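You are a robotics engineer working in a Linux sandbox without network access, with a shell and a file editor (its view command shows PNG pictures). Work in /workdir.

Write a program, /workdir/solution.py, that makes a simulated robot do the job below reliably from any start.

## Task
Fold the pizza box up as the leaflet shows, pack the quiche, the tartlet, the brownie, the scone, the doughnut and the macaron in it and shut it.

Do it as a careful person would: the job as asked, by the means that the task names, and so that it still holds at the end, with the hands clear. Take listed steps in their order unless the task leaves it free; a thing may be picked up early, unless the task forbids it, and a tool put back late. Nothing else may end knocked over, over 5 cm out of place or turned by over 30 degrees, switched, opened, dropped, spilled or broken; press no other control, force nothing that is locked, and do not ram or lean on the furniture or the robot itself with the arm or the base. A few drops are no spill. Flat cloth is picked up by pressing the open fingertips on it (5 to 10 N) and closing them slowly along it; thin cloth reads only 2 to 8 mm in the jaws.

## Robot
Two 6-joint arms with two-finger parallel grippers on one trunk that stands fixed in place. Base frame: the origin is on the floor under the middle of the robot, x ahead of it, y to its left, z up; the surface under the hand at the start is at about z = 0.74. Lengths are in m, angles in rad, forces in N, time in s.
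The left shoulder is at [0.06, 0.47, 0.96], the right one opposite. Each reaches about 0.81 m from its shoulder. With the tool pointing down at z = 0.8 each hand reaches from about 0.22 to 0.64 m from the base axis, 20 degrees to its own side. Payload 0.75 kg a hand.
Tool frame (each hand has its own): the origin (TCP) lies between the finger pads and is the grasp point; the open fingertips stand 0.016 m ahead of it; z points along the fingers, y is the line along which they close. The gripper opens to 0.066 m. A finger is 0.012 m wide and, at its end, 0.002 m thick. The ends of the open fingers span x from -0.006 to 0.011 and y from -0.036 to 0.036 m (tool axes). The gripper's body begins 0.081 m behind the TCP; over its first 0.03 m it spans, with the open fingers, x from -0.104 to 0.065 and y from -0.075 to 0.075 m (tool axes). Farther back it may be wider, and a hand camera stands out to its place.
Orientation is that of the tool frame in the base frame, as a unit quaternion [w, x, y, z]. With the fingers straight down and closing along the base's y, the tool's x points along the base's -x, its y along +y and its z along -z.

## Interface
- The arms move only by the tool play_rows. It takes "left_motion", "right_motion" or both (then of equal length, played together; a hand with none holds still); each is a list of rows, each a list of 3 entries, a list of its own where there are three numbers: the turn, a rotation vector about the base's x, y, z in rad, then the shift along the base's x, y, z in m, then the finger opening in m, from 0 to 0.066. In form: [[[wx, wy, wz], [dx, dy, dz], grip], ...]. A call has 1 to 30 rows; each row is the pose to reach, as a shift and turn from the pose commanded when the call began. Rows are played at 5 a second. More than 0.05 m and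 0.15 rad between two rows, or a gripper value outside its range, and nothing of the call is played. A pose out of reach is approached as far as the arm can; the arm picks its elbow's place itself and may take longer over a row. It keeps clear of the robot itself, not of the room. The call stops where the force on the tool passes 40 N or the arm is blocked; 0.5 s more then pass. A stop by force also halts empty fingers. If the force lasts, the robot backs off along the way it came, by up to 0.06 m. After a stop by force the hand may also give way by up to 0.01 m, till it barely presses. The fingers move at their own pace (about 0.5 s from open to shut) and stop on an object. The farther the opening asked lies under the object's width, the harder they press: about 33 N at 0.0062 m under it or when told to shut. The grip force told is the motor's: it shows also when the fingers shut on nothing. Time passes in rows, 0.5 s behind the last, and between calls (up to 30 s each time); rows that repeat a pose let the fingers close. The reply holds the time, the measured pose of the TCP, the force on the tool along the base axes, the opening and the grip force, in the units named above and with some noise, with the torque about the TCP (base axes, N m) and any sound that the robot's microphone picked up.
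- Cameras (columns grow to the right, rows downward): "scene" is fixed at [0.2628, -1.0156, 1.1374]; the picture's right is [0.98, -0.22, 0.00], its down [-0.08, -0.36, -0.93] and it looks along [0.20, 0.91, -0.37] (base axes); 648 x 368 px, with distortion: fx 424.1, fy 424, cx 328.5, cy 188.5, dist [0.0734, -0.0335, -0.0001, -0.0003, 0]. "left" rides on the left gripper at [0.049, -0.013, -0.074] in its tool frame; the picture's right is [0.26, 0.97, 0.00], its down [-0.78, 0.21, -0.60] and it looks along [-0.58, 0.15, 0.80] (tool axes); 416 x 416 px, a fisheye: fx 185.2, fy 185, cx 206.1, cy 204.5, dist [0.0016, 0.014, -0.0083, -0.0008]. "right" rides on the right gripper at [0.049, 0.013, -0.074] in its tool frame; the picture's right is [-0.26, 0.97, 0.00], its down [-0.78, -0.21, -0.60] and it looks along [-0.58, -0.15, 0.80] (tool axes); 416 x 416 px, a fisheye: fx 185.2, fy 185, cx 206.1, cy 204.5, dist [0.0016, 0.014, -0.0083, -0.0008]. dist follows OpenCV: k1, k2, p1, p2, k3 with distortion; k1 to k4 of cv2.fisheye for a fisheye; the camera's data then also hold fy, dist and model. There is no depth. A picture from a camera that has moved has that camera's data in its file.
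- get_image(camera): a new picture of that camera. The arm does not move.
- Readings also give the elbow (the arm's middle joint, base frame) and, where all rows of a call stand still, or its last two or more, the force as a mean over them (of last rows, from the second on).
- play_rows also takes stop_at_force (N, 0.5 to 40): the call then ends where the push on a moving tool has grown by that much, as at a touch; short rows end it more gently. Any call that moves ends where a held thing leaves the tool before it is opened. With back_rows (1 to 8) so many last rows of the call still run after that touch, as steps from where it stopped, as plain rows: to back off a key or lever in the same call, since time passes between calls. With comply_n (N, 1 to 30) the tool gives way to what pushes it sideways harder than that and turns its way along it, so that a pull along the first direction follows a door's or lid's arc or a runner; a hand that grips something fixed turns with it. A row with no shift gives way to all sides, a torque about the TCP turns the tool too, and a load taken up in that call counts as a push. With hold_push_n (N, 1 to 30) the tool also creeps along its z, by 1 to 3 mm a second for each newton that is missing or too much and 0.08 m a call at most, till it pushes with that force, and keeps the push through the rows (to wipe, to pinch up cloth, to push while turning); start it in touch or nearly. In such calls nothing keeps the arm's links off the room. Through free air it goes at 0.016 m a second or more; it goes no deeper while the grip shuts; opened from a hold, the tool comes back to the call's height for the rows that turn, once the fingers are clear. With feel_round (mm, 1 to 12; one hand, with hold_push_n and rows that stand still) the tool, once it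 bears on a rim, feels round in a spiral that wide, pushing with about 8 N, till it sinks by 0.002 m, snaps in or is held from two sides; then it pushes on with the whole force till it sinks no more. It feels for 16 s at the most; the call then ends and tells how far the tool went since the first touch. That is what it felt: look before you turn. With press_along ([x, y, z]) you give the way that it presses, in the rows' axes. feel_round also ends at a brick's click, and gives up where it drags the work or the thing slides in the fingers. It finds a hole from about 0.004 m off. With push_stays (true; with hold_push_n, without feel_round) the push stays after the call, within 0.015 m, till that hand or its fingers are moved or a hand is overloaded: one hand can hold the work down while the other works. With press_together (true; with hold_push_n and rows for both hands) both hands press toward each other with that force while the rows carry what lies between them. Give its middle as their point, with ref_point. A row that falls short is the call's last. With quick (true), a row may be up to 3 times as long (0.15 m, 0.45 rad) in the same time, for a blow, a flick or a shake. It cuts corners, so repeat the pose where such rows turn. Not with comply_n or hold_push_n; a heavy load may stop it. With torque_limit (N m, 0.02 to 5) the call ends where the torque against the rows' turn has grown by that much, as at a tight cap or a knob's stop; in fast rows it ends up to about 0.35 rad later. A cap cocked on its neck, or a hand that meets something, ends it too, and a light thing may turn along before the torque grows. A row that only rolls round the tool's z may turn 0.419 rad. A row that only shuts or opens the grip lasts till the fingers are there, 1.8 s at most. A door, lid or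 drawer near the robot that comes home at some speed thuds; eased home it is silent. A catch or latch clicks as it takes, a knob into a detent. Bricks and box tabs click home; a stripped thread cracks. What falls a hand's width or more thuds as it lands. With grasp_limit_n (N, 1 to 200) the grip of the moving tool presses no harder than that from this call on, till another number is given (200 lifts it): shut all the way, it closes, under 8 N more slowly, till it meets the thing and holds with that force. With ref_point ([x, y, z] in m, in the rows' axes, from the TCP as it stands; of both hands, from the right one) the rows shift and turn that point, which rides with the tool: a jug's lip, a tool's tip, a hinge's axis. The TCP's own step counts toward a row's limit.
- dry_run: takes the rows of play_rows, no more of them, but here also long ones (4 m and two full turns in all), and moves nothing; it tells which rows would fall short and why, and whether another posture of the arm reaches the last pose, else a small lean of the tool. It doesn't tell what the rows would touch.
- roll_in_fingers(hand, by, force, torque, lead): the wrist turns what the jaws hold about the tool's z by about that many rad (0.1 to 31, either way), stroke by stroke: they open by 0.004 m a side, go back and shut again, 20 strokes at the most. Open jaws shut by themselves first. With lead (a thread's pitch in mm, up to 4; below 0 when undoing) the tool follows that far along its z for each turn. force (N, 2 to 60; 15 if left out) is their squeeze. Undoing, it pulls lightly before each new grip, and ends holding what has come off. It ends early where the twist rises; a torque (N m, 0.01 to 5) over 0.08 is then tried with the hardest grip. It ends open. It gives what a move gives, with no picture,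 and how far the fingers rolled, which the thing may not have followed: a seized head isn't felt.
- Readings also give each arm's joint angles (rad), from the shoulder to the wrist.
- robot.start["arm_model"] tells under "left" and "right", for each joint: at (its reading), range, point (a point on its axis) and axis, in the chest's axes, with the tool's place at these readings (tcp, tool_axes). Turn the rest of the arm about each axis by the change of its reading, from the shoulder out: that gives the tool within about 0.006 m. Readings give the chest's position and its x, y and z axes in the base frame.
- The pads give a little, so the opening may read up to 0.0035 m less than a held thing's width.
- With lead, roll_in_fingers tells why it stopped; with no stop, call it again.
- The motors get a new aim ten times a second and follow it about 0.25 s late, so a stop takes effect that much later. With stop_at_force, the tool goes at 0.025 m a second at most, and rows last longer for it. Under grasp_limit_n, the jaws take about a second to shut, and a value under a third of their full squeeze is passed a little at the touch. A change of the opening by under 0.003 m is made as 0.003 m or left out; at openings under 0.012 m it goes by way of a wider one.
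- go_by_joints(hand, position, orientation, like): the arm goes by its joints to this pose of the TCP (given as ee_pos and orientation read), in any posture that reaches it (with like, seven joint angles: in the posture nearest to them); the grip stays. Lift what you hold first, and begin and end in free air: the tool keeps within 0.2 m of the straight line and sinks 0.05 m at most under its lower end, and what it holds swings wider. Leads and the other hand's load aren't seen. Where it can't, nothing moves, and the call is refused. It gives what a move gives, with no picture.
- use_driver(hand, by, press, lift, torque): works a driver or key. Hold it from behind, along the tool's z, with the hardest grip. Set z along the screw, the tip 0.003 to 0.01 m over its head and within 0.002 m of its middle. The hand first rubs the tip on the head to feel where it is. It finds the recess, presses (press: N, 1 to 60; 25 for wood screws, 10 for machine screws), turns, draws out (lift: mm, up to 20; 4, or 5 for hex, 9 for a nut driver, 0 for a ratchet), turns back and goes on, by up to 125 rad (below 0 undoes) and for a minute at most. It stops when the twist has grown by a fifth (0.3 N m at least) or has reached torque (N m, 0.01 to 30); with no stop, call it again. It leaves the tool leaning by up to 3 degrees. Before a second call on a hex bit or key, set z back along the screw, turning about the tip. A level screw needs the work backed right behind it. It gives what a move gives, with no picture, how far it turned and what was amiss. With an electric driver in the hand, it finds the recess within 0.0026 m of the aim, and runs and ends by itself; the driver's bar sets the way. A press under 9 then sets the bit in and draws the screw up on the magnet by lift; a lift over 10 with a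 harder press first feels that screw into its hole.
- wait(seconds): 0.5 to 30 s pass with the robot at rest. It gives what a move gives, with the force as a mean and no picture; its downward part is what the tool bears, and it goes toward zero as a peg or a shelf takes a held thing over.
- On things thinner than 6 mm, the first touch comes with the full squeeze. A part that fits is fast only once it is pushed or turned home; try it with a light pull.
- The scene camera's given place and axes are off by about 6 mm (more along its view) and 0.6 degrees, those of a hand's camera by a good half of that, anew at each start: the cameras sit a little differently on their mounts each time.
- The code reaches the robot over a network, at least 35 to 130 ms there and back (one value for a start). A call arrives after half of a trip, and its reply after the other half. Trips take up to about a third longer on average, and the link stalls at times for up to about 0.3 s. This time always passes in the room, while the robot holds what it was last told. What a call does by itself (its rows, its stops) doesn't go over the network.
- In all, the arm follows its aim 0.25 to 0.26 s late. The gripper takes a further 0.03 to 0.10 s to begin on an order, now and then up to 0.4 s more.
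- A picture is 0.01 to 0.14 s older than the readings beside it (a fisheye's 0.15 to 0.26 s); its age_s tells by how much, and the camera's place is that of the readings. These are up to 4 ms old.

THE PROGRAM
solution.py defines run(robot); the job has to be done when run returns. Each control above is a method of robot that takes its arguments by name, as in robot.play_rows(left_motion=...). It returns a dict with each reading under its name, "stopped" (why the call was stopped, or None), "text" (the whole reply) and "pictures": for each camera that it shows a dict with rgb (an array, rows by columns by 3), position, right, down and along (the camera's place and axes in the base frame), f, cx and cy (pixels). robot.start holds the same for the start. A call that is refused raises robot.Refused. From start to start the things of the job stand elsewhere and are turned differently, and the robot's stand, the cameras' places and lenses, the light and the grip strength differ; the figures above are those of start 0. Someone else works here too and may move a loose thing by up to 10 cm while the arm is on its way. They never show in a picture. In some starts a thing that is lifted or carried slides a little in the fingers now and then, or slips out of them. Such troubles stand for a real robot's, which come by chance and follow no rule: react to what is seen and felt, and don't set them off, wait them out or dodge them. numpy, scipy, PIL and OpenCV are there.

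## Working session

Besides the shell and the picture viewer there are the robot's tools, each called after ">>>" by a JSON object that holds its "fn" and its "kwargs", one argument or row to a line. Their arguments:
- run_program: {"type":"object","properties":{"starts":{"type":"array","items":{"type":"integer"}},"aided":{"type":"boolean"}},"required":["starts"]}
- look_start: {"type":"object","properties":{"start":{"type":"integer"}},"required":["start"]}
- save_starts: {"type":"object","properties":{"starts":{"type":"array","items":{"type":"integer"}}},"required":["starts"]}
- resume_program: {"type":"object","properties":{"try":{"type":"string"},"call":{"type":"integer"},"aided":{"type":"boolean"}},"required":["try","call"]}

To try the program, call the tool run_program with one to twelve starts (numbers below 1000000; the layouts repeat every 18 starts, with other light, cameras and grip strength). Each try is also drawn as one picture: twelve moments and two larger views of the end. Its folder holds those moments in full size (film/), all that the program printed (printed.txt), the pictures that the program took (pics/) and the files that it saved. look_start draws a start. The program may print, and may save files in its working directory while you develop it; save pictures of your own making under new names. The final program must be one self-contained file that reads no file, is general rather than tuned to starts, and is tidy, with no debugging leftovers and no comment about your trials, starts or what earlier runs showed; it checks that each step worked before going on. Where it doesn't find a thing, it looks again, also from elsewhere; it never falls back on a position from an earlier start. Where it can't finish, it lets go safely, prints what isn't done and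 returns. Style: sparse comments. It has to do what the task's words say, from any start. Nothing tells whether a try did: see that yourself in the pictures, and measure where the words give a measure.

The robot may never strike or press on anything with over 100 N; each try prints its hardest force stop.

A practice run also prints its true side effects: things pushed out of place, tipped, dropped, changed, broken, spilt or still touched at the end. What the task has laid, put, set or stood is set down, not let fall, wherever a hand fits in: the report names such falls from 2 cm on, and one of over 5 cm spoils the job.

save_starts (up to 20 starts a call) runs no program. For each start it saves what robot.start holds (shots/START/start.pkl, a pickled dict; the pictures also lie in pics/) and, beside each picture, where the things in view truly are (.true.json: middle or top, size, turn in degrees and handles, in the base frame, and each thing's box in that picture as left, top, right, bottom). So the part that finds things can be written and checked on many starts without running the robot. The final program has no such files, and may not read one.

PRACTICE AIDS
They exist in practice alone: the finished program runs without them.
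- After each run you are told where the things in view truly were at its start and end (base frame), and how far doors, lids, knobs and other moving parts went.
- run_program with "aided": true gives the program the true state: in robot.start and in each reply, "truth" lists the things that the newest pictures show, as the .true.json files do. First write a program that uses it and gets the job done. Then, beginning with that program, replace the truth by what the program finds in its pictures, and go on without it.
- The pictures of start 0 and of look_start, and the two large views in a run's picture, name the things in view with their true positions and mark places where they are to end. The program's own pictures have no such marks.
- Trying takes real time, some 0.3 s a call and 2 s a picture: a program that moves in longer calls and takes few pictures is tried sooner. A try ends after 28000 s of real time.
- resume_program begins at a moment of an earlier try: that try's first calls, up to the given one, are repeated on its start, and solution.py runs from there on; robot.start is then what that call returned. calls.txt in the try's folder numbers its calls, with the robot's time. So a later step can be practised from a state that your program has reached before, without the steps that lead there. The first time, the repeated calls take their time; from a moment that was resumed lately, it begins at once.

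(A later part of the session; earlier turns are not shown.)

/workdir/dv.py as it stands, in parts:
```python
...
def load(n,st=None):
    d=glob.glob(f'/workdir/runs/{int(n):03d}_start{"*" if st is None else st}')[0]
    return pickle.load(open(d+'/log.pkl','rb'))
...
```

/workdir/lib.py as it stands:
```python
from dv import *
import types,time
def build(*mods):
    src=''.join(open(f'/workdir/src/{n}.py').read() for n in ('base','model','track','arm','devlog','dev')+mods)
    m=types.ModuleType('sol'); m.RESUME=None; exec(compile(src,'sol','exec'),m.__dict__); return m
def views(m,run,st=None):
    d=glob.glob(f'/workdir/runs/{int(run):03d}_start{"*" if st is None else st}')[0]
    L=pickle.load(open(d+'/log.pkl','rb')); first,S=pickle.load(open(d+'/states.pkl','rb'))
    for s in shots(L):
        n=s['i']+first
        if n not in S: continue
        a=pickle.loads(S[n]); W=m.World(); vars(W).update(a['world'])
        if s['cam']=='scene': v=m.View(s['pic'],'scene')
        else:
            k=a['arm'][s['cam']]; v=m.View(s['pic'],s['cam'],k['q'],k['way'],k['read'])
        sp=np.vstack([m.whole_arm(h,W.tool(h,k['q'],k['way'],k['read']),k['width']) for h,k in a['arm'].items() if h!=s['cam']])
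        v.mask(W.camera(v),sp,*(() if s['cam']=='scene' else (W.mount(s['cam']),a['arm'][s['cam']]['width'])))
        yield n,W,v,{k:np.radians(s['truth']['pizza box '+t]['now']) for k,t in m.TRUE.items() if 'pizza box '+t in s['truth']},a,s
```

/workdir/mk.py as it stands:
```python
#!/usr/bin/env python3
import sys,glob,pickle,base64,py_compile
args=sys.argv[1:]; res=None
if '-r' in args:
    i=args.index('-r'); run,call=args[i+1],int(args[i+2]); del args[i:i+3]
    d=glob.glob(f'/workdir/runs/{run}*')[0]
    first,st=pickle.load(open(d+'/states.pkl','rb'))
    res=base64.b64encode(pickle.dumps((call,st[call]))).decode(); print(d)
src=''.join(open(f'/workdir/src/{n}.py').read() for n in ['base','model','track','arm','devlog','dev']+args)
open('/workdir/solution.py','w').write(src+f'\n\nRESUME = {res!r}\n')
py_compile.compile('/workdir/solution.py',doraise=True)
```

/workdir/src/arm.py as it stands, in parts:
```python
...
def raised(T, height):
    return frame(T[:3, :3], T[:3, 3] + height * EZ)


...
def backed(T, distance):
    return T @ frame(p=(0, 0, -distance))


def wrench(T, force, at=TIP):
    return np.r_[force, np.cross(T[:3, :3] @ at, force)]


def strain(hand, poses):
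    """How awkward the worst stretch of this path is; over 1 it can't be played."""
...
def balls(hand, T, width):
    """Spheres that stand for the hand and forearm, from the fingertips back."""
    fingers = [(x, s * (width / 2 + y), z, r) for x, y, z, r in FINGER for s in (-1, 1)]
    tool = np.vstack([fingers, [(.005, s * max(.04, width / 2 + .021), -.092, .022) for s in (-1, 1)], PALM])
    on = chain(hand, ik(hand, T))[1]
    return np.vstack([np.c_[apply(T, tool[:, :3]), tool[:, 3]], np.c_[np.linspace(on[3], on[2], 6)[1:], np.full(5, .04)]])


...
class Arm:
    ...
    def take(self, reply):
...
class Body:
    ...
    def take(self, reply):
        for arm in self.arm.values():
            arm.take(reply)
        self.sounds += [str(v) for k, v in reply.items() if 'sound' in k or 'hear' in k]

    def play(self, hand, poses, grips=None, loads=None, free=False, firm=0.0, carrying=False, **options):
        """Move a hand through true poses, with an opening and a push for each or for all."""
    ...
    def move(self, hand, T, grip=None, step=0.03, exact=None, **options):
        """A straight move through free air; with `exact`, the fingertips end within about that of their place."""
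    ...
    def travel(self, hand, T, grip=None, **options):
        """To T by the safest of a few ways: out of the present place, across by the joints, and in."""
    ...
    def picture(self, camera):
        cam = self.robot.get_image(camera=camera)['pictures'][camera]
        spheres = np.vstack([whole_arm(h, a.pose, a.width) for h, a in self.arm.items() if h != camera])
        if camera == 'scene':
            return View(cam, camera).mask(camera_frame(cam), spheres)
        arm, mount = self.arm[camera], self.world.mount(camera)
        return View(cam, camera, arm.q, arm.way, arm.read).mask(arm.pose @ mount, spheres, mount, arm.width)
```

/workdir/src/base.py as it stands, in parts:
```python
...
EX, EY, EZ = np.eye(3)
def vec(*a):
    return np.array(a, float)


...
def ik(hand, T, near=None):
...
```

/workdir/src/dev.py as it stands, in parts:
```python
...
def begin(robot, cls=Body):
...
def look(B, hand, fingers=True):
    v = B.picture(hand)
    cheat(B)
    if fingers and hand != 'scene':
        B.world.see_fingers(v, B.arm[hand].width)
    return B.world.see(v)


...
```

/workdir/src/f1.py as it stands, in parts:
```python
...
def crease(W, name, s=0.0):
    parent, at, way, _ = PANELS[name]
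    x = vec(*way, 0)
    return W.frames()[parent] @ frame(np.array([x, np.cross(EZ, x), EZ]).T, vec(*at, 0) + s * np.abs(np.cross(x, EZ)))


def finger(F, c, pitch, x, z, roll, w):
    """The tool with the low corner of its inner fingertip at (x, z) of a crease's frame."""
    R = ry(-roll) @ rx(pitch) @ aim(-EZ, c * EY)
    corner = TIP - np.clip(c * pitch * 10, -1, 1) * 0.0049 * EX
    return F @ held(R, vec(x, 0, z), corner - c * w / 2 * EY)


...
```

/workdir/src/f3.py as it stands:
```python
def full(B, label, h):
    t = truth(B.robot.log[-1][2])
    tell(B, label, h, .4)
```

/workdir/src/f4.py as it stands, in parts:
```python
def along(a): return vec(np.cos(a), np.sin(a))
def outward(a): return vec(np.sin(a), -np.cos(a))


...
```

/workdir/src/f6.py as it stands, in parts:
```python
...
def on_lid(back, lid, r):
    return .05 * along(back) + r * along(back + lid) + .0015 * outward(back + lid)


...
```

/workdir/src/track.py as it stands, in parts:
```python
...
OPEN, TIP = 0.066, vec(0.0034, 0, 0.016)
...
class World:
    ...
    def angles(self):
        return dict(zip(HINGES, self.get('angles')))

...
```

View /workdir/v/a.png

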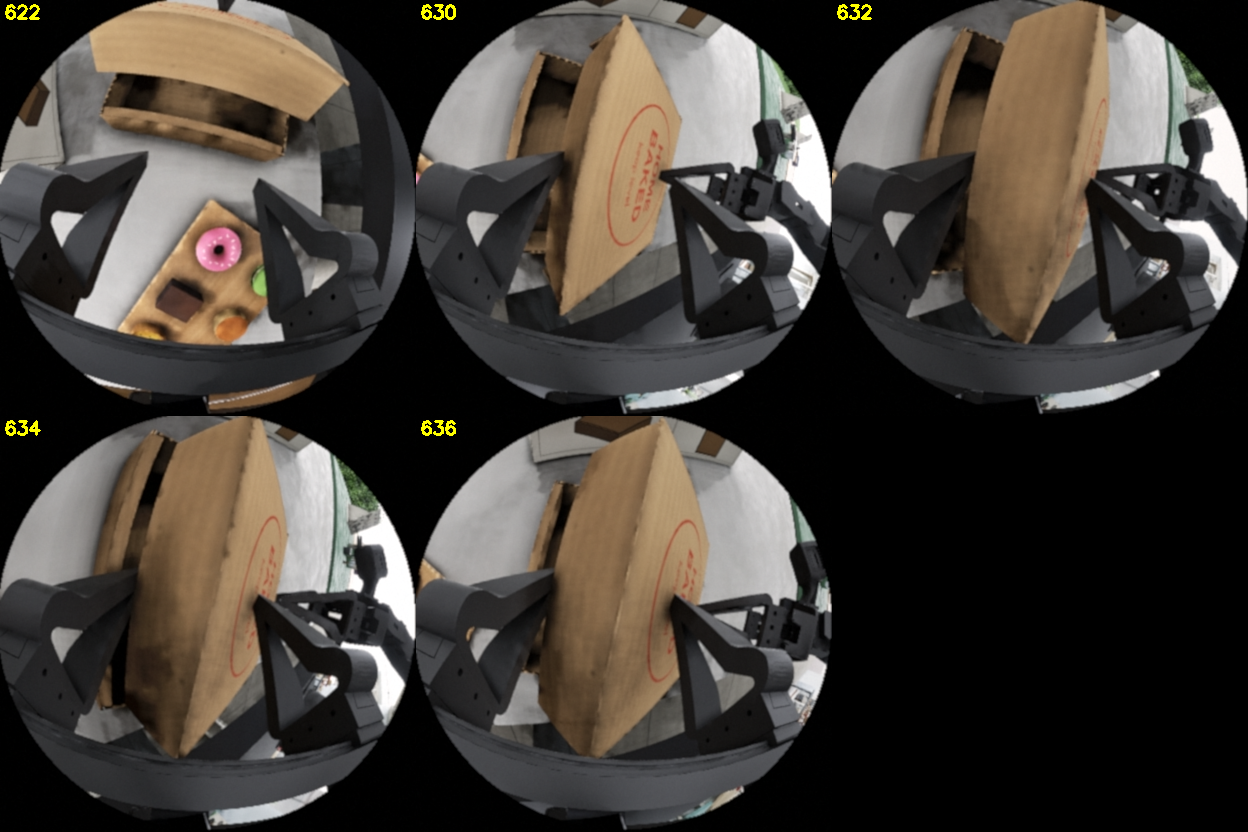

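View /workdir/runs/050_start15/film.png

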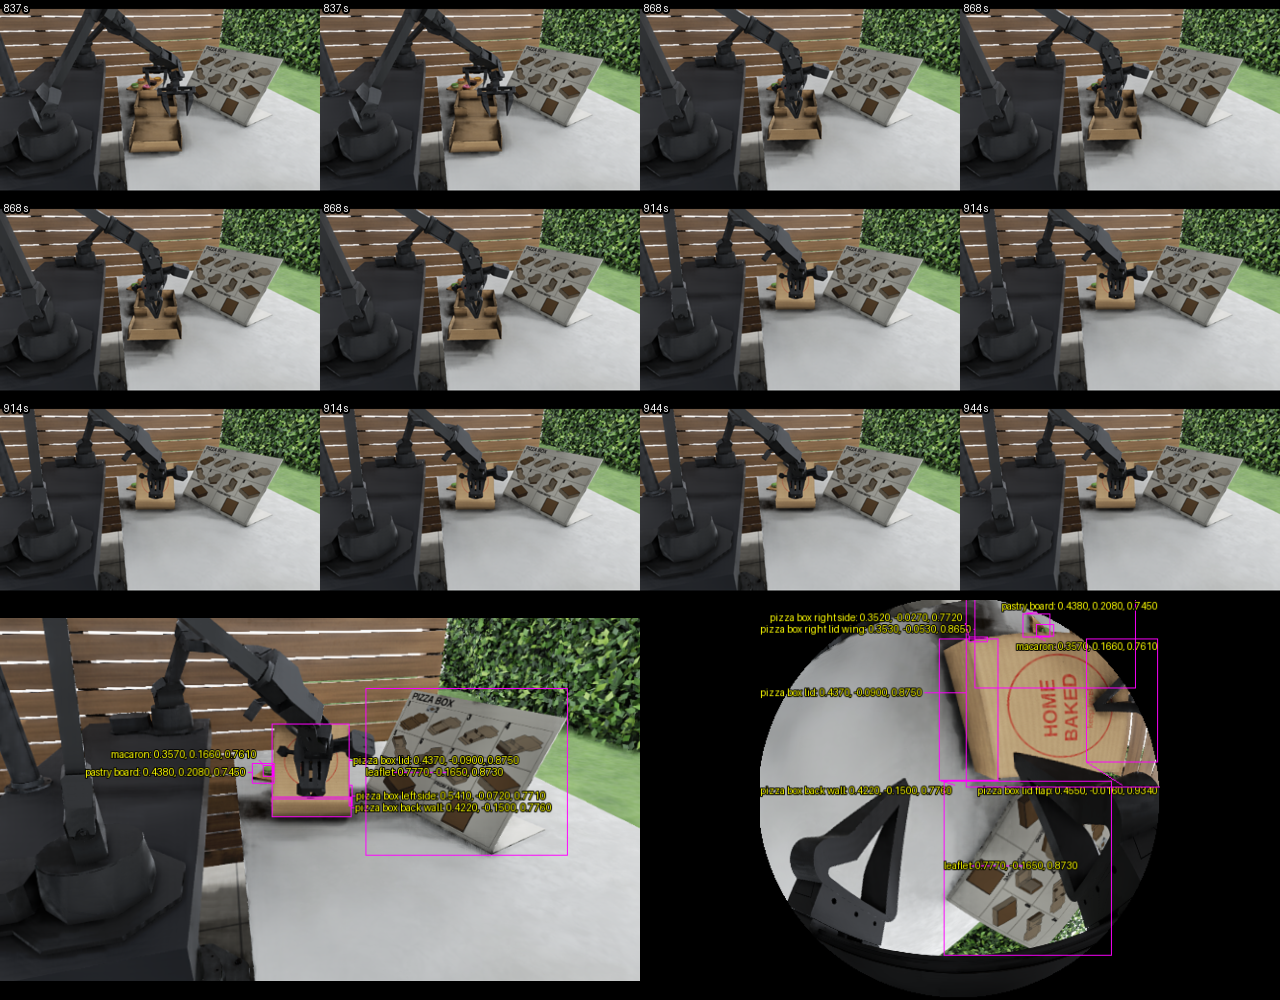

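```bash
cd /workdir; python3 - <<'EOF'
from dv import *
np.set_printoptions(precision=3,suppress=True,linewidth=170)
L=load(50)
for i,(n,kw,r,_) in enumerate(L):
    if 24<=i<=36 and n!='get_image':
        print(i+603,n,np.array(r['left_joint angles']),np.array(r['left_ee_pos']),r['left_elbow'],r['right_elbow'],np.array(r['right_ee_pos']),r['stopped'])
print(L[32][2]['text'][:1500])
EOF
```

```text
627 play_rows [ 0.934  0.677  0.     1.204  0.045  0.597 -2.405] [ 0.438 -0.05   0.908] [0.1989, 0.2821, 1.157] [0.2241, -0.3971, 1.2081] [ 0.422 -0.202  0.816] None
628 play_rows [ 0.934  0.675  0.     1.204  0.042  0.607 -2.405] [ 0.437 -0.049  0.907] [0.1989, 0.2821, 1.157] [0.2241, -0.3971, 1.2081] [ 0.422 -0.202  0.816] None
629 play_rows [ 0.969  0.742  0.     1.155  0.019  0.597 -2.353] [ 0.426 -0.068  0.885] [0.2001, 0.2671, 1.1411] [0.2241, -0.3971, 1.2081] [ 0.422 -0.201  0.816] None
631 play_rows [ 0.937  0.747  0.     1.309  0.283  0.389 -2.597] [ 0.423 -0.06   0.85 ] [0.206, 0.2709, 1.1398] [0.2241, -0.3971, 1.2081] [ 0.422 -0.201  0.815] None
633 play_rows [ 0.908  0.775  0.     1.363  0.548  0.302 -2.855] [ 0.429 -0.053  0.827] [0.215, 0.2709, 1.133] [0.2241, -0.3971, 1.2081] [ 0.422 -0.201  0.815] None
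635 play_rows [ 1.031  0.846  0.     0.951 -0.323  0.833 -2.175] [ 0.437 -0.069  0.88 ] [0.1962, 0.2428, 1.114] [0.2209, -0.3988, 1.2099] [ 0.424 -0.2    0.822] None
637 play_rows [ 1.049  0.864  0.     0.904 -0.379  0.885 -2.15 ] [ 0.437 -0.071  0.885] [0.193, 0.239, 1.1101] [0.2209, -0.3999, 1.2099] [ 0.425 -0.201  0.824] None
638 play_rows [ 1.031  0.836  0.     0.824 -0.36   1.161 -2.286] [ 0.436 -0.034  0.913] [0.1949, 0.2451, 1.1171] [0.2239, -0.3957, 1.208] [ 0.423 -0.199  0.817] None
clock: 907.7
left_ee_pos: [0.437, -0.0685, 0.8797]
left_orientation: [0.133, 0.952, -0.105, 0.254]
left_wrist_force: [-9.2, 9.6, 22.7]
left_ft_torque: [-4.03, 1.29, -1.5]
left_grip_width: 0.0663
left_finger_force: 1.3
left_joint angles: [1.031, 0.846, 0.0, 0.951, -0.323, 0.833, -2.175]
left_elbow: [0.1962, 0.2428, 1.114]
right_ee_pos: [0.4245, -0.2001, 0.822]
right_orientation: [0.039, 0.114, 0.936, 0.331]
right_wrist_force: [-7.3, -8.3, 15.4]
right_ft_torque: [0.66, -0.09, 0.06]
right_grip_width: 0.0659
right_finger_force: 1.2
right_joint angles: [0.415, 0.419, 0.0, 2.039, 1.199, 0.565, -0.358]
right_elbow: [0.2209, -0.3988, 1.2099]
left joints allow a turn about the tool's z of: [0.873, -5.236]
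chest position: [-0.001, 0.0003, 0.9601]
chest axes: [[1.0, 0.0, 0.0009], [0.0, 1.0, -0.0001], [-0.0009, 0.0001, 1.0]]
stops so far: 1, the hardest at 47 N
```

```bash
cd /workdir; python3 - <<'EOF'
from lib import *
np.set_printoptions(precision=3,suppress=True,linewidth=170)
m=build()
d=glob.glob('runs/050*')[0]
first,S=pickle.load(open(d+'/states.pkl','rb'))
for n in (631,633,635,637,638):
    a=pickle.loads(S[n])['arm']; k=a['left']
    print(n,'cmd',k['command'][:3,3],m.ik('left',k['command']),'q',k['q'],'extra',k['extra'])
    A=m.balls('left',k['read'],.066); Bb=m.balls('right',a['right']['read'],.066)
    D=np.linalg.norm(A[:,None,:3]-Bb[:,:3],axis=2)-A[:,None,3]-Bb[:,3]
    i,j=np.unravel_index(D.argmin(),D.shape); print('  gap',D.min(),i,j,A[i],Bb[j])
EOF
```

```text
631 cmd [ 0.426 -0.06   0.856] [ 0.932  0.733  1.315  0.299  0.382 -2.613] q [ 0.937  0.745  1.311  0.287  0.389 -2.6  ] extra [-0.005 -0.001 -0.006 -0.003  0.006 -0.001]
  gap 0.06743220194603176 1 3 [ 0.419 -0.094  0.864  0.006] [ 0.427 -0.175  0.845  0.01 ]
633 cmd [ 0.432 -0.052  0.832] [ 0.903  0.763  1.37   0.569  0.292 -2.877] q [ 0.908  0.773  1.364  0.545  0.303 -2.851] extra [-0.018 -0.003 -0.    -0.001  0.002 -0.006]
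  gap 0.07108889655432393 1 1 [ 0.425 -0.086  0.842  0.006] [ 0.428 -0.168  0.831  0.006]
635 cmd [ 0.455 -0.032  0.829] [ 0.992  0.913  0.969 -0.371  0.884 -2.199] q [ 1.031  0.845  0.954 -0.321  0.832 -2.175] extra [-0.026 -0.001  0.004  0.006 -0.002 -0.014]
  gap 0.05875138272887977 1 5 [ 0.434 -0.105  0.882  0.006] [ 0.429 -0.184  0.868  0.015]
637 cmd [ 0.441 -0.029  0.805] [ 1.025  0.96   0.948 -0.42   0.948 -2.183] q [ 1.049  0.86   0.909 -0.378  0.883 -2.151] extra [0. 0. 0. 0. 0. 0.]
  gap 0.057498006265862045 1 5 [ 0.433 -0.108  0.886  0.006] [ 0.429 -0.184  0.87   0.015]
638 cmd [ 0.444 -0.033  0.94 ] [ 1.022  0.804  0.801 -0.364  1.169 -2.294] q [ 1.032  0.836  0.823 -0.36   1.161 -2.285] extra [0. 0. 0. 0. 0. 0.]
  gap 0.09541679127689245 3 7 [ 0.425 -0.071  0.919  0.01 ] [ 0.424 -0.193  0.882  0.022]
```

View /workdir/runs/050_start15/film/08.png

```text
The path /workdir/runs/050_start15/film/08.png does not exist. Please provide a valid path.
```

```bash
cd /workdir; cat > src/e32.py <<'EOF'


def clamp_at(W, t, r=.055):
    tip = on_lid(1.57, t - 1.57, r) + .001 * outward(t)
    tilt = np.arccos(min(.95, (.003 - tip[0]) / OPEN))
    return finger(crease(W, 'back'), -1, 0, *tip, -tilt, OPEN)


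def job(robot):
    B = begin(robot); W = B.world; h = 'left'; arm = B.arm[h]
    def at(rho, rise, c, pitch, tilt=.65):
        return finger(crease(W, 'back'), c, pitch, *(vec(0, .05) + rho * along(np.pi - rise)), tilt, 0)
    def path(k): return [at(.25, .3, *k), at(.189, .25, *k), at(.189, .03, *k)]
    how = min(itertools.product((-1, 1), np.arange(-.6, .61, .15)), key=lambda k: strain(h, path(k)) + abs(k[1]))
    print(how, strain(h, path(how)))
    B.travel(h, at(.25, .3, *how), 0.0); look(B, h, False); full(B, 'look', h)
    t = 1.57 + W.angles['lid']
    B.play('right', [clamp_at(W, x) for x in np.linspace(t, 2.79, 5)], firm=.5)
    look(B, h, False); full(B, 'lower', 'right')
    off = 2.79 - 1.57 - W.angles['lid']
    rise = 1.57 - W.angles['lid'] - .147
    B.move(h, at(.215, rise, *how), exact=.002)
    B.play(h, [at(r, rise, *how) for r in np.linspace(.215, .189, 6)], firm=.3); B.picture(h); full(B, 'in', [h, 'right'])
    for k, x in enumerate(np.linspace(rise, .03, 5)[1:]):
        B.play('right', [clamp_at(W, np.pi - x - .147 + off)] * 2, firm=.5)
        B.play(h, [at(.189, x, *how)] * 2, firm=.5); B.picture(h); full(B, f'down {x:.2f}', [h, 'right'])
    T = clamp_at(W, np.pi - .14 + off)
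    B.play('right', [T] * 3, loads=wrench(T, -8 * EZ), firm=.3); B.picture(h); full(B, 'more', [h, 'right'])
    B.play(h, [at(r, .04, *how) for r in np.linspace(.189, .225, 6)], free=True); B.picture(h); full(B, 'out', [h, 'right'])
    B.move(h, at(.23, .3, *how)); look(B, h, False); full(B, 'up', [h, 'right'])
    if W.angles['lid'] < 1.38: return
    B.move(h, at(.175, .3, *how, .4))
    P = [at(.175, x, *how, .4) for x in np.linspace(.2, 0, 8)]
    B.play(h, P + P[-1:] * 2, loads=wrench(P[-1], -6 * EZ)); B.picture(h); full(B, 'press', [h, 'right'])
    B.move('right', backed(raised(B.arm['right'].goal, .01), .08))
    B.move(h, raised(arm.goal, .1), step=.01); look(B, h, False); full(B, 'free', h)
    B.take(B.robot.wait(seconds=30)); B.picture(h); full(B, 'later', h)
EOF
./mk.py f1 f2 f3 f4 f5 f6 e32 -r 050 622
```

```text
/workdir/runs/050_start15
```

>>> {"fn": "resume_program", "kwargs": {
  "try": "050_start15",
  "call": 622,
  "aided": true
}}

```text
start 15: the program ran to its end; ended at 953 s after 35 calls; force stops 0; side effects: none; picture: runs/051_start15/film.png
truly, at the start (base frame, m): pizza box middle [0.385, -0.156, 0.741], turned -178.0 degrees; quiche middle [0.52, 0.246, 0.759], turned 143.0 degrees; pizza box inside top [0.385, -0.158, 0.743], turned -178.0 degrees; tartlet middle [0.454, 0.294, 0.759], turned 143.0 degrees; brownie middle [0.471, 0.18, 0.76], turned 143.0 degrees; scone middle [0.405, 0.229, 0.763], turned 143.0 degrees; doughnut middle [0.422, 0.114, 0.761], turned 143.0 degrees; macaron middle [0.356, 0.163, 0.761], turned 143.0 degrees; pastry board middle [0.438, 0.204, 0.745], turned 143.0 degrees; pizza box right front ear middle [0.26, -0.033, 0.741], turned to -0.0 degrees (shut 90.0, open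 0.0); pizza box right side middle [0.263, -0.16, 0.741], turned to 0.0 degrees (shut 90.0, open 0.0); pizza box front wall middle [0.381, -0.03, 0.741], turned to -0.0 degrees (shut 90.0, open 0.0); pizza box inner wall middle [0.379, 0.027, 0.741], turned to 0.0 degrees (shut 90.0, open 0.0); pizza box wall top middle [0.38, -0.001, 0.741], turned to -0.0 degrees (shut 90.0, open 0.0); pizza box right back ear middle [0.267, -0.286, 0.741], turned to 0.0 degrees (shut 90.0, open 0.0); pizza box left front ear middle [0.503, -0.026, 0.741], turned to -0.0 degrees (shut 90.0, open 0.0)
truly, at the end (base frame, m): pizza box middle [0.425, -0.111, 0.741], turned 167.0 degrees; quiche middle [0.52, 0.246, 0.759], turned 143.0 degrees; brownie middle [0.471, 0.18, 0.76], turned 143.0 degrees; doughnut middle [0.422, 0.114, 0.761], turned 143.0 degrees; macaron middle [0.356, 0.163, 0.761], turned 143.0 degrees; pizza box lid flap middle [0.438, -0.057, 0.89], turned to 95.1 degrees (shut 90.0, open 0.0); pizza box lid middle [0.418, -0.142, 0.85], turned to 60.7 degrees (shut 90.0, open 0.0); pizza box back wall middle [0.401, -0.214, 0.766], turned to 82.0 degrees (shut 90.0, open 0.0); pizza box wall top middle [0.448, -0.015, 0.792], turned to 80.9 degrees (shut 90.0, open 0.0); pizza box right lid wing middle [0.333, -0.107, 0.836], turned to 94.7 degrees (shut 90.0, open 0.0); pizza box inner wall middle [0.447, -0.019, 0.768], turned to 98.2 degrees (shut 90.0, open 0.0); pizza box front wall middle [0.448, -0.012, 0.767], turned to 89.5 degrees (shut 90.0, open 0.0); pizza box right front ear middle [0.382, 0.0, 0.767], turned to 89.6 degrees (shut 90.0, open 0.0); pizza box left side middle [0.519, -0.134, 0.767], turned to 89.4 degrees (shut 90.0, open 0.0);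 pizza box right side middle [0.331, -0.089, 0.767], turned to 89.4 degrees (shut 90.0, open 0.0); pastry board middle [0.438, 0.204, 0.745], turned 143.0 degrees
truly, parts that move: pizza box right front ear turns from 90 (shut) to 0 (open) degrees: -0 at the start, -0 to 89.6 on the way, 89.6 at the end; pizza box right side turns from 90 (shut) to 0 (open) degrees: 0 at the start, 0 to 89.4 on the way, 89.4 at the end; pizza box front wall turns from 90 (shut) to 0 (open) degrees: -0 at the start, -0 to 89.5 on the way, 89.5 at the end; pizza box inner wall turns from 90 (shut) to 0 (open) degrees: 0 at the start, 0 to 98.2 on the way, 98.2 at the end; pizza box wall top turns from 90 (shut) to 0 (open) degrees: -0 at the start, -0 to 80.9 on the way, 80.9 at the end; pizza box right back ear turns from 90 (shut) to 0 (open) degrees: 0 at the start, 0 to 90.4 on the way, 89 at the end; pizza box left front ear turns from 90 (shut) to 0 (open) degrees: -0 at the start, -0 to -0 on the way, -0 at the end; pizza box lid flap turns from 90 (shut) to 0 (open) degrees: 77.2 at the start, 77.2 to 104 on the way, 95.1 at the end
(-1, np.float64(0.30000000000000016)) 0.027753764422799865
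625 look: be+=90 be-=90 w+=88 front=90 top=81 back=90 lid=60 flap=78 box(430,-112,741,-13,t0) l(1,-1,2) w0 g17 F(4,-3,-1)
627 lower: inner=98 lid=66 box(426,-108,741,-13,t0) r(-1,2,2) w66 g1 F(-2,-1,3)
631 in: fe-=90 lid=66 flap=99 l(3,5,-0) w0 g16 F(-3,4,-1) r(-1,3,2) w66 g0 F(-2,-2,2)
634 down 0.21: lid=73 flap=103 l(1,1,2) w0 g16 F(1,0,1) r(-1,0,-1) w66 g0 F(-2,-2,2)
637 down 0.15: s+=89 lid=76 flap=100 l(0,1,-1) w0 g16 F(0,0,1) r(0,-0,-0) w66 g0 F(-2,-2,1)
640 down 0.09: back=90 lid=80 flap=103 l(0,-1,2) w0 g16 F(0,1,2) r(0,-1,-1) w66 g0 F(-2,-2,2)
643 down 0.03: lid=82 flap=101 l(1,-1,1) w0 g16 F(1,-0,2) r(1,-1,1) w66 g0 F(-1,-1,1)
645 more: be+=90 be-=90 lid=88 flap=100 box(425,-111,741,-13,t0) l(0,0,-1) w0 g17 F(1,0,0) r(-0,-2,-3) w66 g1 F(0,-1,6)
647 out: lid=90 flap=95 l(-0,-1,-1) w0 g17 F(3,-3,-1) r(-1,-2,-5) w66 g1 F(1,-0,2)
649 up: l(-0,1,1) w0 g17 F(-1,-0,-2) r(-1,-2,-5) w66 g0 F(-0,-0,4)
652 press: lid=92 l(-0,3,-3) w0 g17 F(-2,2,10) r(-2,-2,-6) w66 g0 F(1,-1,1)
655 free: be+=89 be-=89 back=82 lid=61 l(3,3,-1) w0 g17 F(-1,-0,-1)
657 later: w-=95 l(6,2,9) w0 g16 F(1,-1,-1)
```

```bash
cd /workdir; for r in 029 031; do echo "== $r"; cat runs/$r*/printed.txt; done; sed -n '/^def raise_front/,/^def roll_in/p' runs/029*/solution.py | head -40; sed -n '/^def roll_in/,$p' runs/031*/solution.py | grep -v RESUME; cat runs/034*/printed.txt runs/035*/printed.txt
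```

```text
== 029
206 pin tilt 0.30: s+=80 s-=82 fe+=93 fe-=91 be+=90 be-=90 box(382,-169,741,-3,t0) r off(0.0,-0.9,0.5) w0.0 g18 F(-2,0,15)
raise [ 1.17 -1.   -0.5  -0.02]
211 behind: top=8 inner=8 l off(-0.1,0.4,-0.6) w65.7 g0 F(-1,3,2)
212 step 0: l off(-2.6,-3.0,1.1) w65.8 g0 F(-1,4,1)
213 step 1: front=8 top=14 inner=13 l off(-2.8,-2.4,-1.6) w65.9 g1 F(0,2,-3)
214 step 2: front=14 top=20 inner=18 l off(-1.4,0.8,-2.8) w66.0 g1 F(1,1,-2)
215 step 3: front=21 top=27 inner=25 l off(0.0,2.3,-0.3) w66.0 g0 F(-2,7,0)
216 step 4: front=35 top=30 inner=27 l off(1.6,0.3,3.3) w66.0 g1 F(-3,7,2)
217 step 5: front=48 top=33 l off(1.7,-1.2,3.2) w66.0 g1 F(-1,7,2)
218 step 6: front=62 inner=26 l off(1.5,-0.6,3.2) w65.8 g1 F(-0,6,3)
219 step 7: front=64 top=42 inner=28 l off(1.6,-2.0,5.1) w65.6 g0 F(-0,5,4)
220 step 8: front=56 top=63 l off(1.1,-0.2,-0.7) w65.6 g0 F(-0,6,4)
221 step 9: front=49 top=79 l off(-1.0,1.0,-5.3) w65.6 g0 F(-0,4,3)
222 step 10: fe+=94 fe-=91 front=48 top=83 l off(-0.8,1.8,-3.7) w65.6 g0 F(1,6,6)
223 step 11: fe+=100 fe-=97 front=52 top=84 inner=27 l off(0.4,0.4,-0.3) w65.3 g0 F(0,4,9)
224 step 12: fe+=105 fe-=101 front=49 top=92 inner=25 l off(-0.0,2.6,-1.3) w65.1 g0 F(0,4,11)
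225 step 13: s-=88 fe-=120 front=52 l off(-1.2,1.4,1.2) w65.7 g1 F(-4,6,16)
226 held: fe-=128 front=54 inner=25 l off(-1.0,0.4,1.2) w65.5 g0 F(-3,5,15)
228 off: fe-=91 front=31 top=53 inner=13 l off(1.5,0.7,0.1) w65.7 g0 F(2,-4,-1)
== 031
roll [ 1.55 -1.   -0.6   0.  ]
233 behind: s+=80 fe+=93 fe-=91 be+=90 be-=90 front=31 top=53 inner=13 box(383,-170,741,-3,t0) l off(0.6,1.3,-0.9) w51.0 g0 F(-2,1,2)
234 step 0 w43: front=33 top=54 l off(2.4,1.1,0.9) w42.1 g0 F(-1,3,1)
235 step 1 w43: front=40 top=63 inner=14 l off(0.9,1.3,0.6) w42.1 g0 F(-1,3,2)
236 step 2 w42: front=51 top=67 inner=14 l off(1.1,1.8,-0.9) w42.0 g0 F(-1,4,1)
237 step 3 w42: front=64 top=68 inner=15 l off(2.1,2.7,-0.3) w42.8 g1 F(-2,6,3)
238 step 4 w42: front=82 top=62 inner=14 l off(1.7,1.1,1.6) w42.6 g1 F(-1,5,3)
239 step 5 w40: s+=82 fe+=97 fe-=94 front=84 top=63 inner=19 l off(2.0,-0.9,3.7) w40.5 g2 F(0,4,6)
240 step 6 w38: s+=83 fe+=98 fe-=95 top=66 inner=23 l off(2.4,-1.4,5.3) w38.8 g4 F(1,3,8)
241 step 7 w36: s+=88 fe-=94 front=84 top=78 l off(2.7,-0.9,3.7) w36.6 g2 F(2,3,8)
242 step 8 w33: s+=91 fe+=95 fe-=91 front=83 top=88 inner=24 l off(2.1,-0.3,3.1) w34.1 g1 F(1,3,8)
243 step 9 w31: s+=92 fe-=92 front=84 top=86 inner=30 l off(2.2,-1.4,5.3) w32.4 g4 F(2,6,10)
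244 step 10 w27: fe+=94 fe-=89 front=84 top=82 inner=42 l off(2.7,-2.2,6.8) w30.6 g6 F(2,6,12)
245 step 11 w23: s+=90 fe+=91 fe-=90 front=89 top=98 inner=47 l off(1.2,-2.3,2.6) w21.9 g2 F(2,4,9)
stopped: stopped in row 3 (left hand): the held thing left the tool; the commanded pose is now the measured one
246 step 12 w19: fe+=90 fe-=90 top=97 inner=62 l off(0.0,0.0,0.0) w18.9 g7 F(-1,1,2)
247 step 13 w15: front=89 top=96 inner=63 back=1 box(382,-169,744,-3,t1) l off(-6.7,-4.5,2.4) w18.3 g14 F(-0,8,2)
248 step 14 w10: s+=90 top=90 inner=72 back=0 box(378,-173,742,-4,t0) l off(-12.3,-11.0,1.0) w16.6 g24 F(2,-5,-1)
249 squeeze: inner=73 l off(-12.4,-11.0,1.1) w16.5 g23 F(2,-4,-2)
250 open: s+=88 fe+=89 fe-=89 front=84 top=72 inner=48 box(387,-166,742,-5,t0) l off(-1.1,-5.9,9.0) w65.5 g0 F(0,-1,-0)
252 off: s+=80 fe+=88 fe-=88 front=51 top=56 inner=38 l off(6.4,-4.5,16.8) w65.3 g0 F(-1,1,-1)
def raise_front(B, h):
    W, arm = B.world, B.arm[h]
    t0, i0, lean = W.angles['top'], W.angles['inner'], .42
    down = -vec(np.sin(lean), np.cos(lean))
    def first(f):
        a = f + t0 + i0
        E = on_inner(f, t0, i0, .0473)
        d = np.interp(f, [0, .5, .9], [E[1] * 0 + (on_inner(0, t0, i0, .0473)[1] - .002) / np.cos(lean), .012, .02])
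        tip = E + d * down if a < np.pi / 2 - lean else on_inner(f, t0, i0, .0473 - d)
        return jaws(tip, lean, -outward(a) * np.interp(f, [0, .26, 1.5], [0, 1, 2.5]) - along(a) * np.interp(f, [0, .5, .9], [3, 2, 0]))
    def second(top):
        inner, r = np.interp(top, [t0, 1.5], [i0, .3]), np.interp(top, [t0, .8], [.027, .012])
        return jaws(on_inner(1.53, top, inner, r), np.interp(top, [t0, 1.2], [lean, .3]), -outward(1.53 + top + inner) * (.05 + .13 * top) / (r + .007))
    start = first(0)[0]
    states = [jaws(start + (.012, .05), lean), jaws(start + (.012, .002), lean)] + [first(f) for f in np.linspace(0, 1.5, 7)] + [second(t) for t in np.linspace(t0, 1.5, 8)[1:]]
    best = min((strain(h, [straddle(W, *k, c, p, s)[0] for k in states[::2]]) + abs(p) + 5 * abs(s), c, p, s)
               for c in (-1, 1) for p in np.arange(-.6, .61, .1) for s in (0, -.015, .015))
    print('raise', np.round(best, 2))
    how = best[1:]
    B.travel(h, *straddle(W, *states[0], *how)[:2]); look(B, h); B.picture('right')
    B.move(h, *straddle(W, *states[1], *how)[:2], exact=.002); full(B, 'behind', h)
    states = states[1:]
    for k, (a, b) in enumerate(zip(states, states[1:])):
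        P, ws, loads = zip(*[straddle(W, *[x + t * (y - x) for x, y in zip(a, b)], *how) for t in np.linspace(0, 1, 4)[1:]])
        B.play(h, P, ws, loads, firm=.5 * (k > 3)); full(B, f'step {k}', h)
        if B.miss(h) > .018: break
    B.take(B.robot.wait(seconds=6)); full(B, 'held', h)
    B.play(h, [straddle(W, *jaws(p, .3), *how)[0] for p in (vec(-.015, .062), vec(0, .07), vec(.02, .08), vec(.04, .09))], free=True)
    look(B, h); full(B, 'off', h)


def job(robot):
    B = begin(robot); W = B.world
    pin(B, 'right', (0, -.07))
    raise_front(B, 'left')


def roll_in(B, h, r=.027):
    W, arm = B.world, B.arm[h]
    def moment(f, p): return p[0] * f[1] - p[1] * f[0]
    def state(front, top, inner, bend=1.0, back=0.0):
        a = front + top + inner
        tip = on_inner(front, top, inner, r) + back * outward(a)
        low = np.interp(top + inner, [1.3, 2.2, 3.14], [.036, .03, .023])
        d = tip - low * along(front) - .0015 * outward(front)
        tilt = np.arctan2(d[1], -d[0])
        fu = -outward(a) * bend * .12 / r
        fl = -outward(front) * max(0, .12 - moment(fu, tip)) / low * (tilt < .8)
        return tip + min(OPEN, np.linalg.norm(d)) * vec(np.cos(min(tilt, .8)), -np.sin(min(tilt, .8))), tip, fl, fu
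    def path():
        f0, t0, i0 = [W.angles[n] for n in ('front', 'top', 'inner')]
        o, t, *_ = state(f0, t0, i0, 0, .015)
        P = [(o + (0, .05), t + (0, .05), vec(0, 0), vec(0, 0)), state(f0, t0, i0, 0, .015)]
        P += [state(f0 + k * (1.47 - f0), t0 + .15 * k, i0 + .08 * k, .5 * k) for k in np.linspace(0, 1, 5)]
        for psi in np.r_[t0 + i0 + .4:3.1:.17, 3.14]:
            top = np.interp(psi, [t0 + i0 + .23, 1.9, 3.14], [t0 + .15, 1.4, 1.55])
            P.append(state(np.interp(psi, [2, 2.9], [1.47, 1.55]), top, psi - top))
        return P
    best = min((strain(h, [straddle(W, *k, c, p, s)[0] for k in path()[::3]]) + abs(p) + 5 * abs(s), c, p, s)
               for c in (-1, 1) for p in np.arange(-.6, .61, .1) for s in (0, -.015, .015))
    print('roll', np.round(best, 2))
    how = best[1:]
    B.travel(h, *straddle(W, *path()[0], *how)[:2]); look(B, h); B.picture('right')
    states = path()[1:]
    B.move(h, *straddle(W, *states[0], *how)[:2], exact=.002); full(B, 'behind', h)
    for k, (a, b) in enumerate(zip(states, states[1:])):
        P, ws, loads = zip(*[straddle(W, *[x + t * (y - x) for x, y in zip(a, b)], *how) for t in np.linspace(0, 1, 4)[1:]])
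        B.play(h, P, ws, loads, firm=.6, grasp_limit_n=200); full(B, f'step {k} w{ws[-1] * 1e3:.0f}', h)
        if B.miss(h) > .02: break
    B.play(h, [arm.goal] * 3, 0.0, loads[-1], firm=.01); full(B, 'squeeze', h)
    B.play(h, [arm.goal] * 3, OPEN); full(B, 'open', h)
    B.move(h, raised(arm.goal, .06))
    look(B, h); full(B, 'off', h)


def job(robot):
    B = begin(robot); W = B.world
    roll_in(B, 'left')


A[-21.9, 34.4] B[-0.1, 32.3]
246 turn 0.3 A[-28.9, 23.0] B[-0.6, 14.5]: s+=90 fe+=90 fe-=90 be+=90 be-=90 front=88 top=96 inner=49 box(383,-170,741,-3,t0) l off(-15.1,-4.3,-10.3) w29.6 g3 F(3,-7,-0)
247 turn 0.1 A[-32.9, 21.7] B[0.0, 18.6]: s-=90 inner=46 l off(-11.0,-3.3,-6.2) w33.1 g1 F(-1,4,6)
248 turn -0.12 A[-29.9, 14.5] B[3.1, 17.9]: top=97 inner=55 l off(-10.8,-1.2,-8.5) w33.2 g1 F(0,2,3)
250 close 0.028 A[-30.2, 29.9] B[-3.1, 33.0]: top=96 inner=58 back=5 box(385,-169,751,-3,t5) l off(-13.0,-7.4,6.4) w27.3 g3 F(-4,8,-0)
251 close 0.022 A[-24.6, 23.9] B[-1.2, 26.6]: top=96 inner=64 back=3 box(386,-169,747,-4,t3) l off(-10.7,-6.7,-0.2) w23.5 g7 F(2,-7,0)
252 close 0.016 A[-21.5, 27.3] B[-2.1, 29.4]: s+=89 top=85 inner=79 back=4 l off(-10.3,-8.5,2.6) w19.5 g19 F(2,-6,-0)
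253 close 0.008 A[-19.6, 27.3] B[-0.6, 29.4]: top=84 inner=81 l off(-10.3,-8.3,2.4) w19.1 g18 F(3,-7,0)
254 roll -0.06 A[-19.0, 26.7] B[-5.4, 27.4]: s+=88 front=89 top=73 inner=99 back=3 box(385,-173,747,-4,t3) l off(-9.9,-5.8,0.9) w13.6 g21 F(2,-6,-0)
255 roll 0 A[-14.9, 22.7] B[-5.1, 22.8]: front=90 top=70 inner=108 back=2 box(383,-172,745,-5,t2) l off(-12.2,-4.7,-4.0) w9.8 g22 F(2,-6,-0)
256 roll 0.06 A[-12.5, 18.7] B[-3.9, 18.3]: top=71 inner=110 back=-0 box(381,-171,744,-4,t0) l off(-15.3,-4.9,-8.6) w8.6 g23 F(2,-7,-0)
257 roll 0.12 A[-11.6, 17.3] B[-2.5, 16.3]: top=70 inner=110 back=-1 l off(-17.3,-4.6,-10.5) w9.1 g23 F(2,-7,0)
258 roll 0 A[-9.9, 26.2] B[-1.4, 26.3]: top=77 inner=104 back=2 box(382,-170,746,-4,t2) l off(-10.2,-2.6,-0.5) w8.5 g23 F(-2,5,0)
259 ease: top=77 inner=102 back=-0 box(384,-173,742,-5,t0) l off(4.7,-4.1,9.3) w14.5 g0 F(-1,2,-0)
260 open: l off(3.0,-2.6,6.8) w66.0 g0 F(1,-4,-1)
262 off: l off(3.6,-5.5,14.9) w66.0 g0 F(-1,1,-2)
-1 -0.6
267 near: fe+=90 fe-=90 be+=90 be-=89 front=90 top=77 inner=102 box(384,-173,742,-5,t0) l off(-0.5,-0.9,-0.0) w66.0 g0 F(-1,1,1)
268 down 3: top=78 inner=101 l off(-0.2,-0.9,1.5) w66.0 g0 F(-0,0,3)
269 down 8: top=79 inner=100 back=-1 l off(-0.3,-0.2,1.2) w66.0 g0 F(0,-0,6)
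270 down 13: top=80 inner=99 l off(-0.3,-0.1,1.0) w66.0 g0 F(1,-2,8)
271 down 18: l off(-0.3,-0.3,0.9) w66.0 g0 F(2,-2,14) <heard: click, click> ['click, click']
272 down 23: l off(-0.3,-0.1,0.8) w66.0 g0 F(3,-4,18)
273 down 28: l off(-0.3,0.1,0.8) w66.0 g0 F(3,-4,23)
275 off: s+=89 s-=89 back=-0 l off(-1.0,-1.0,-3.0) w66.0 g0 F(0,1,-2)
```

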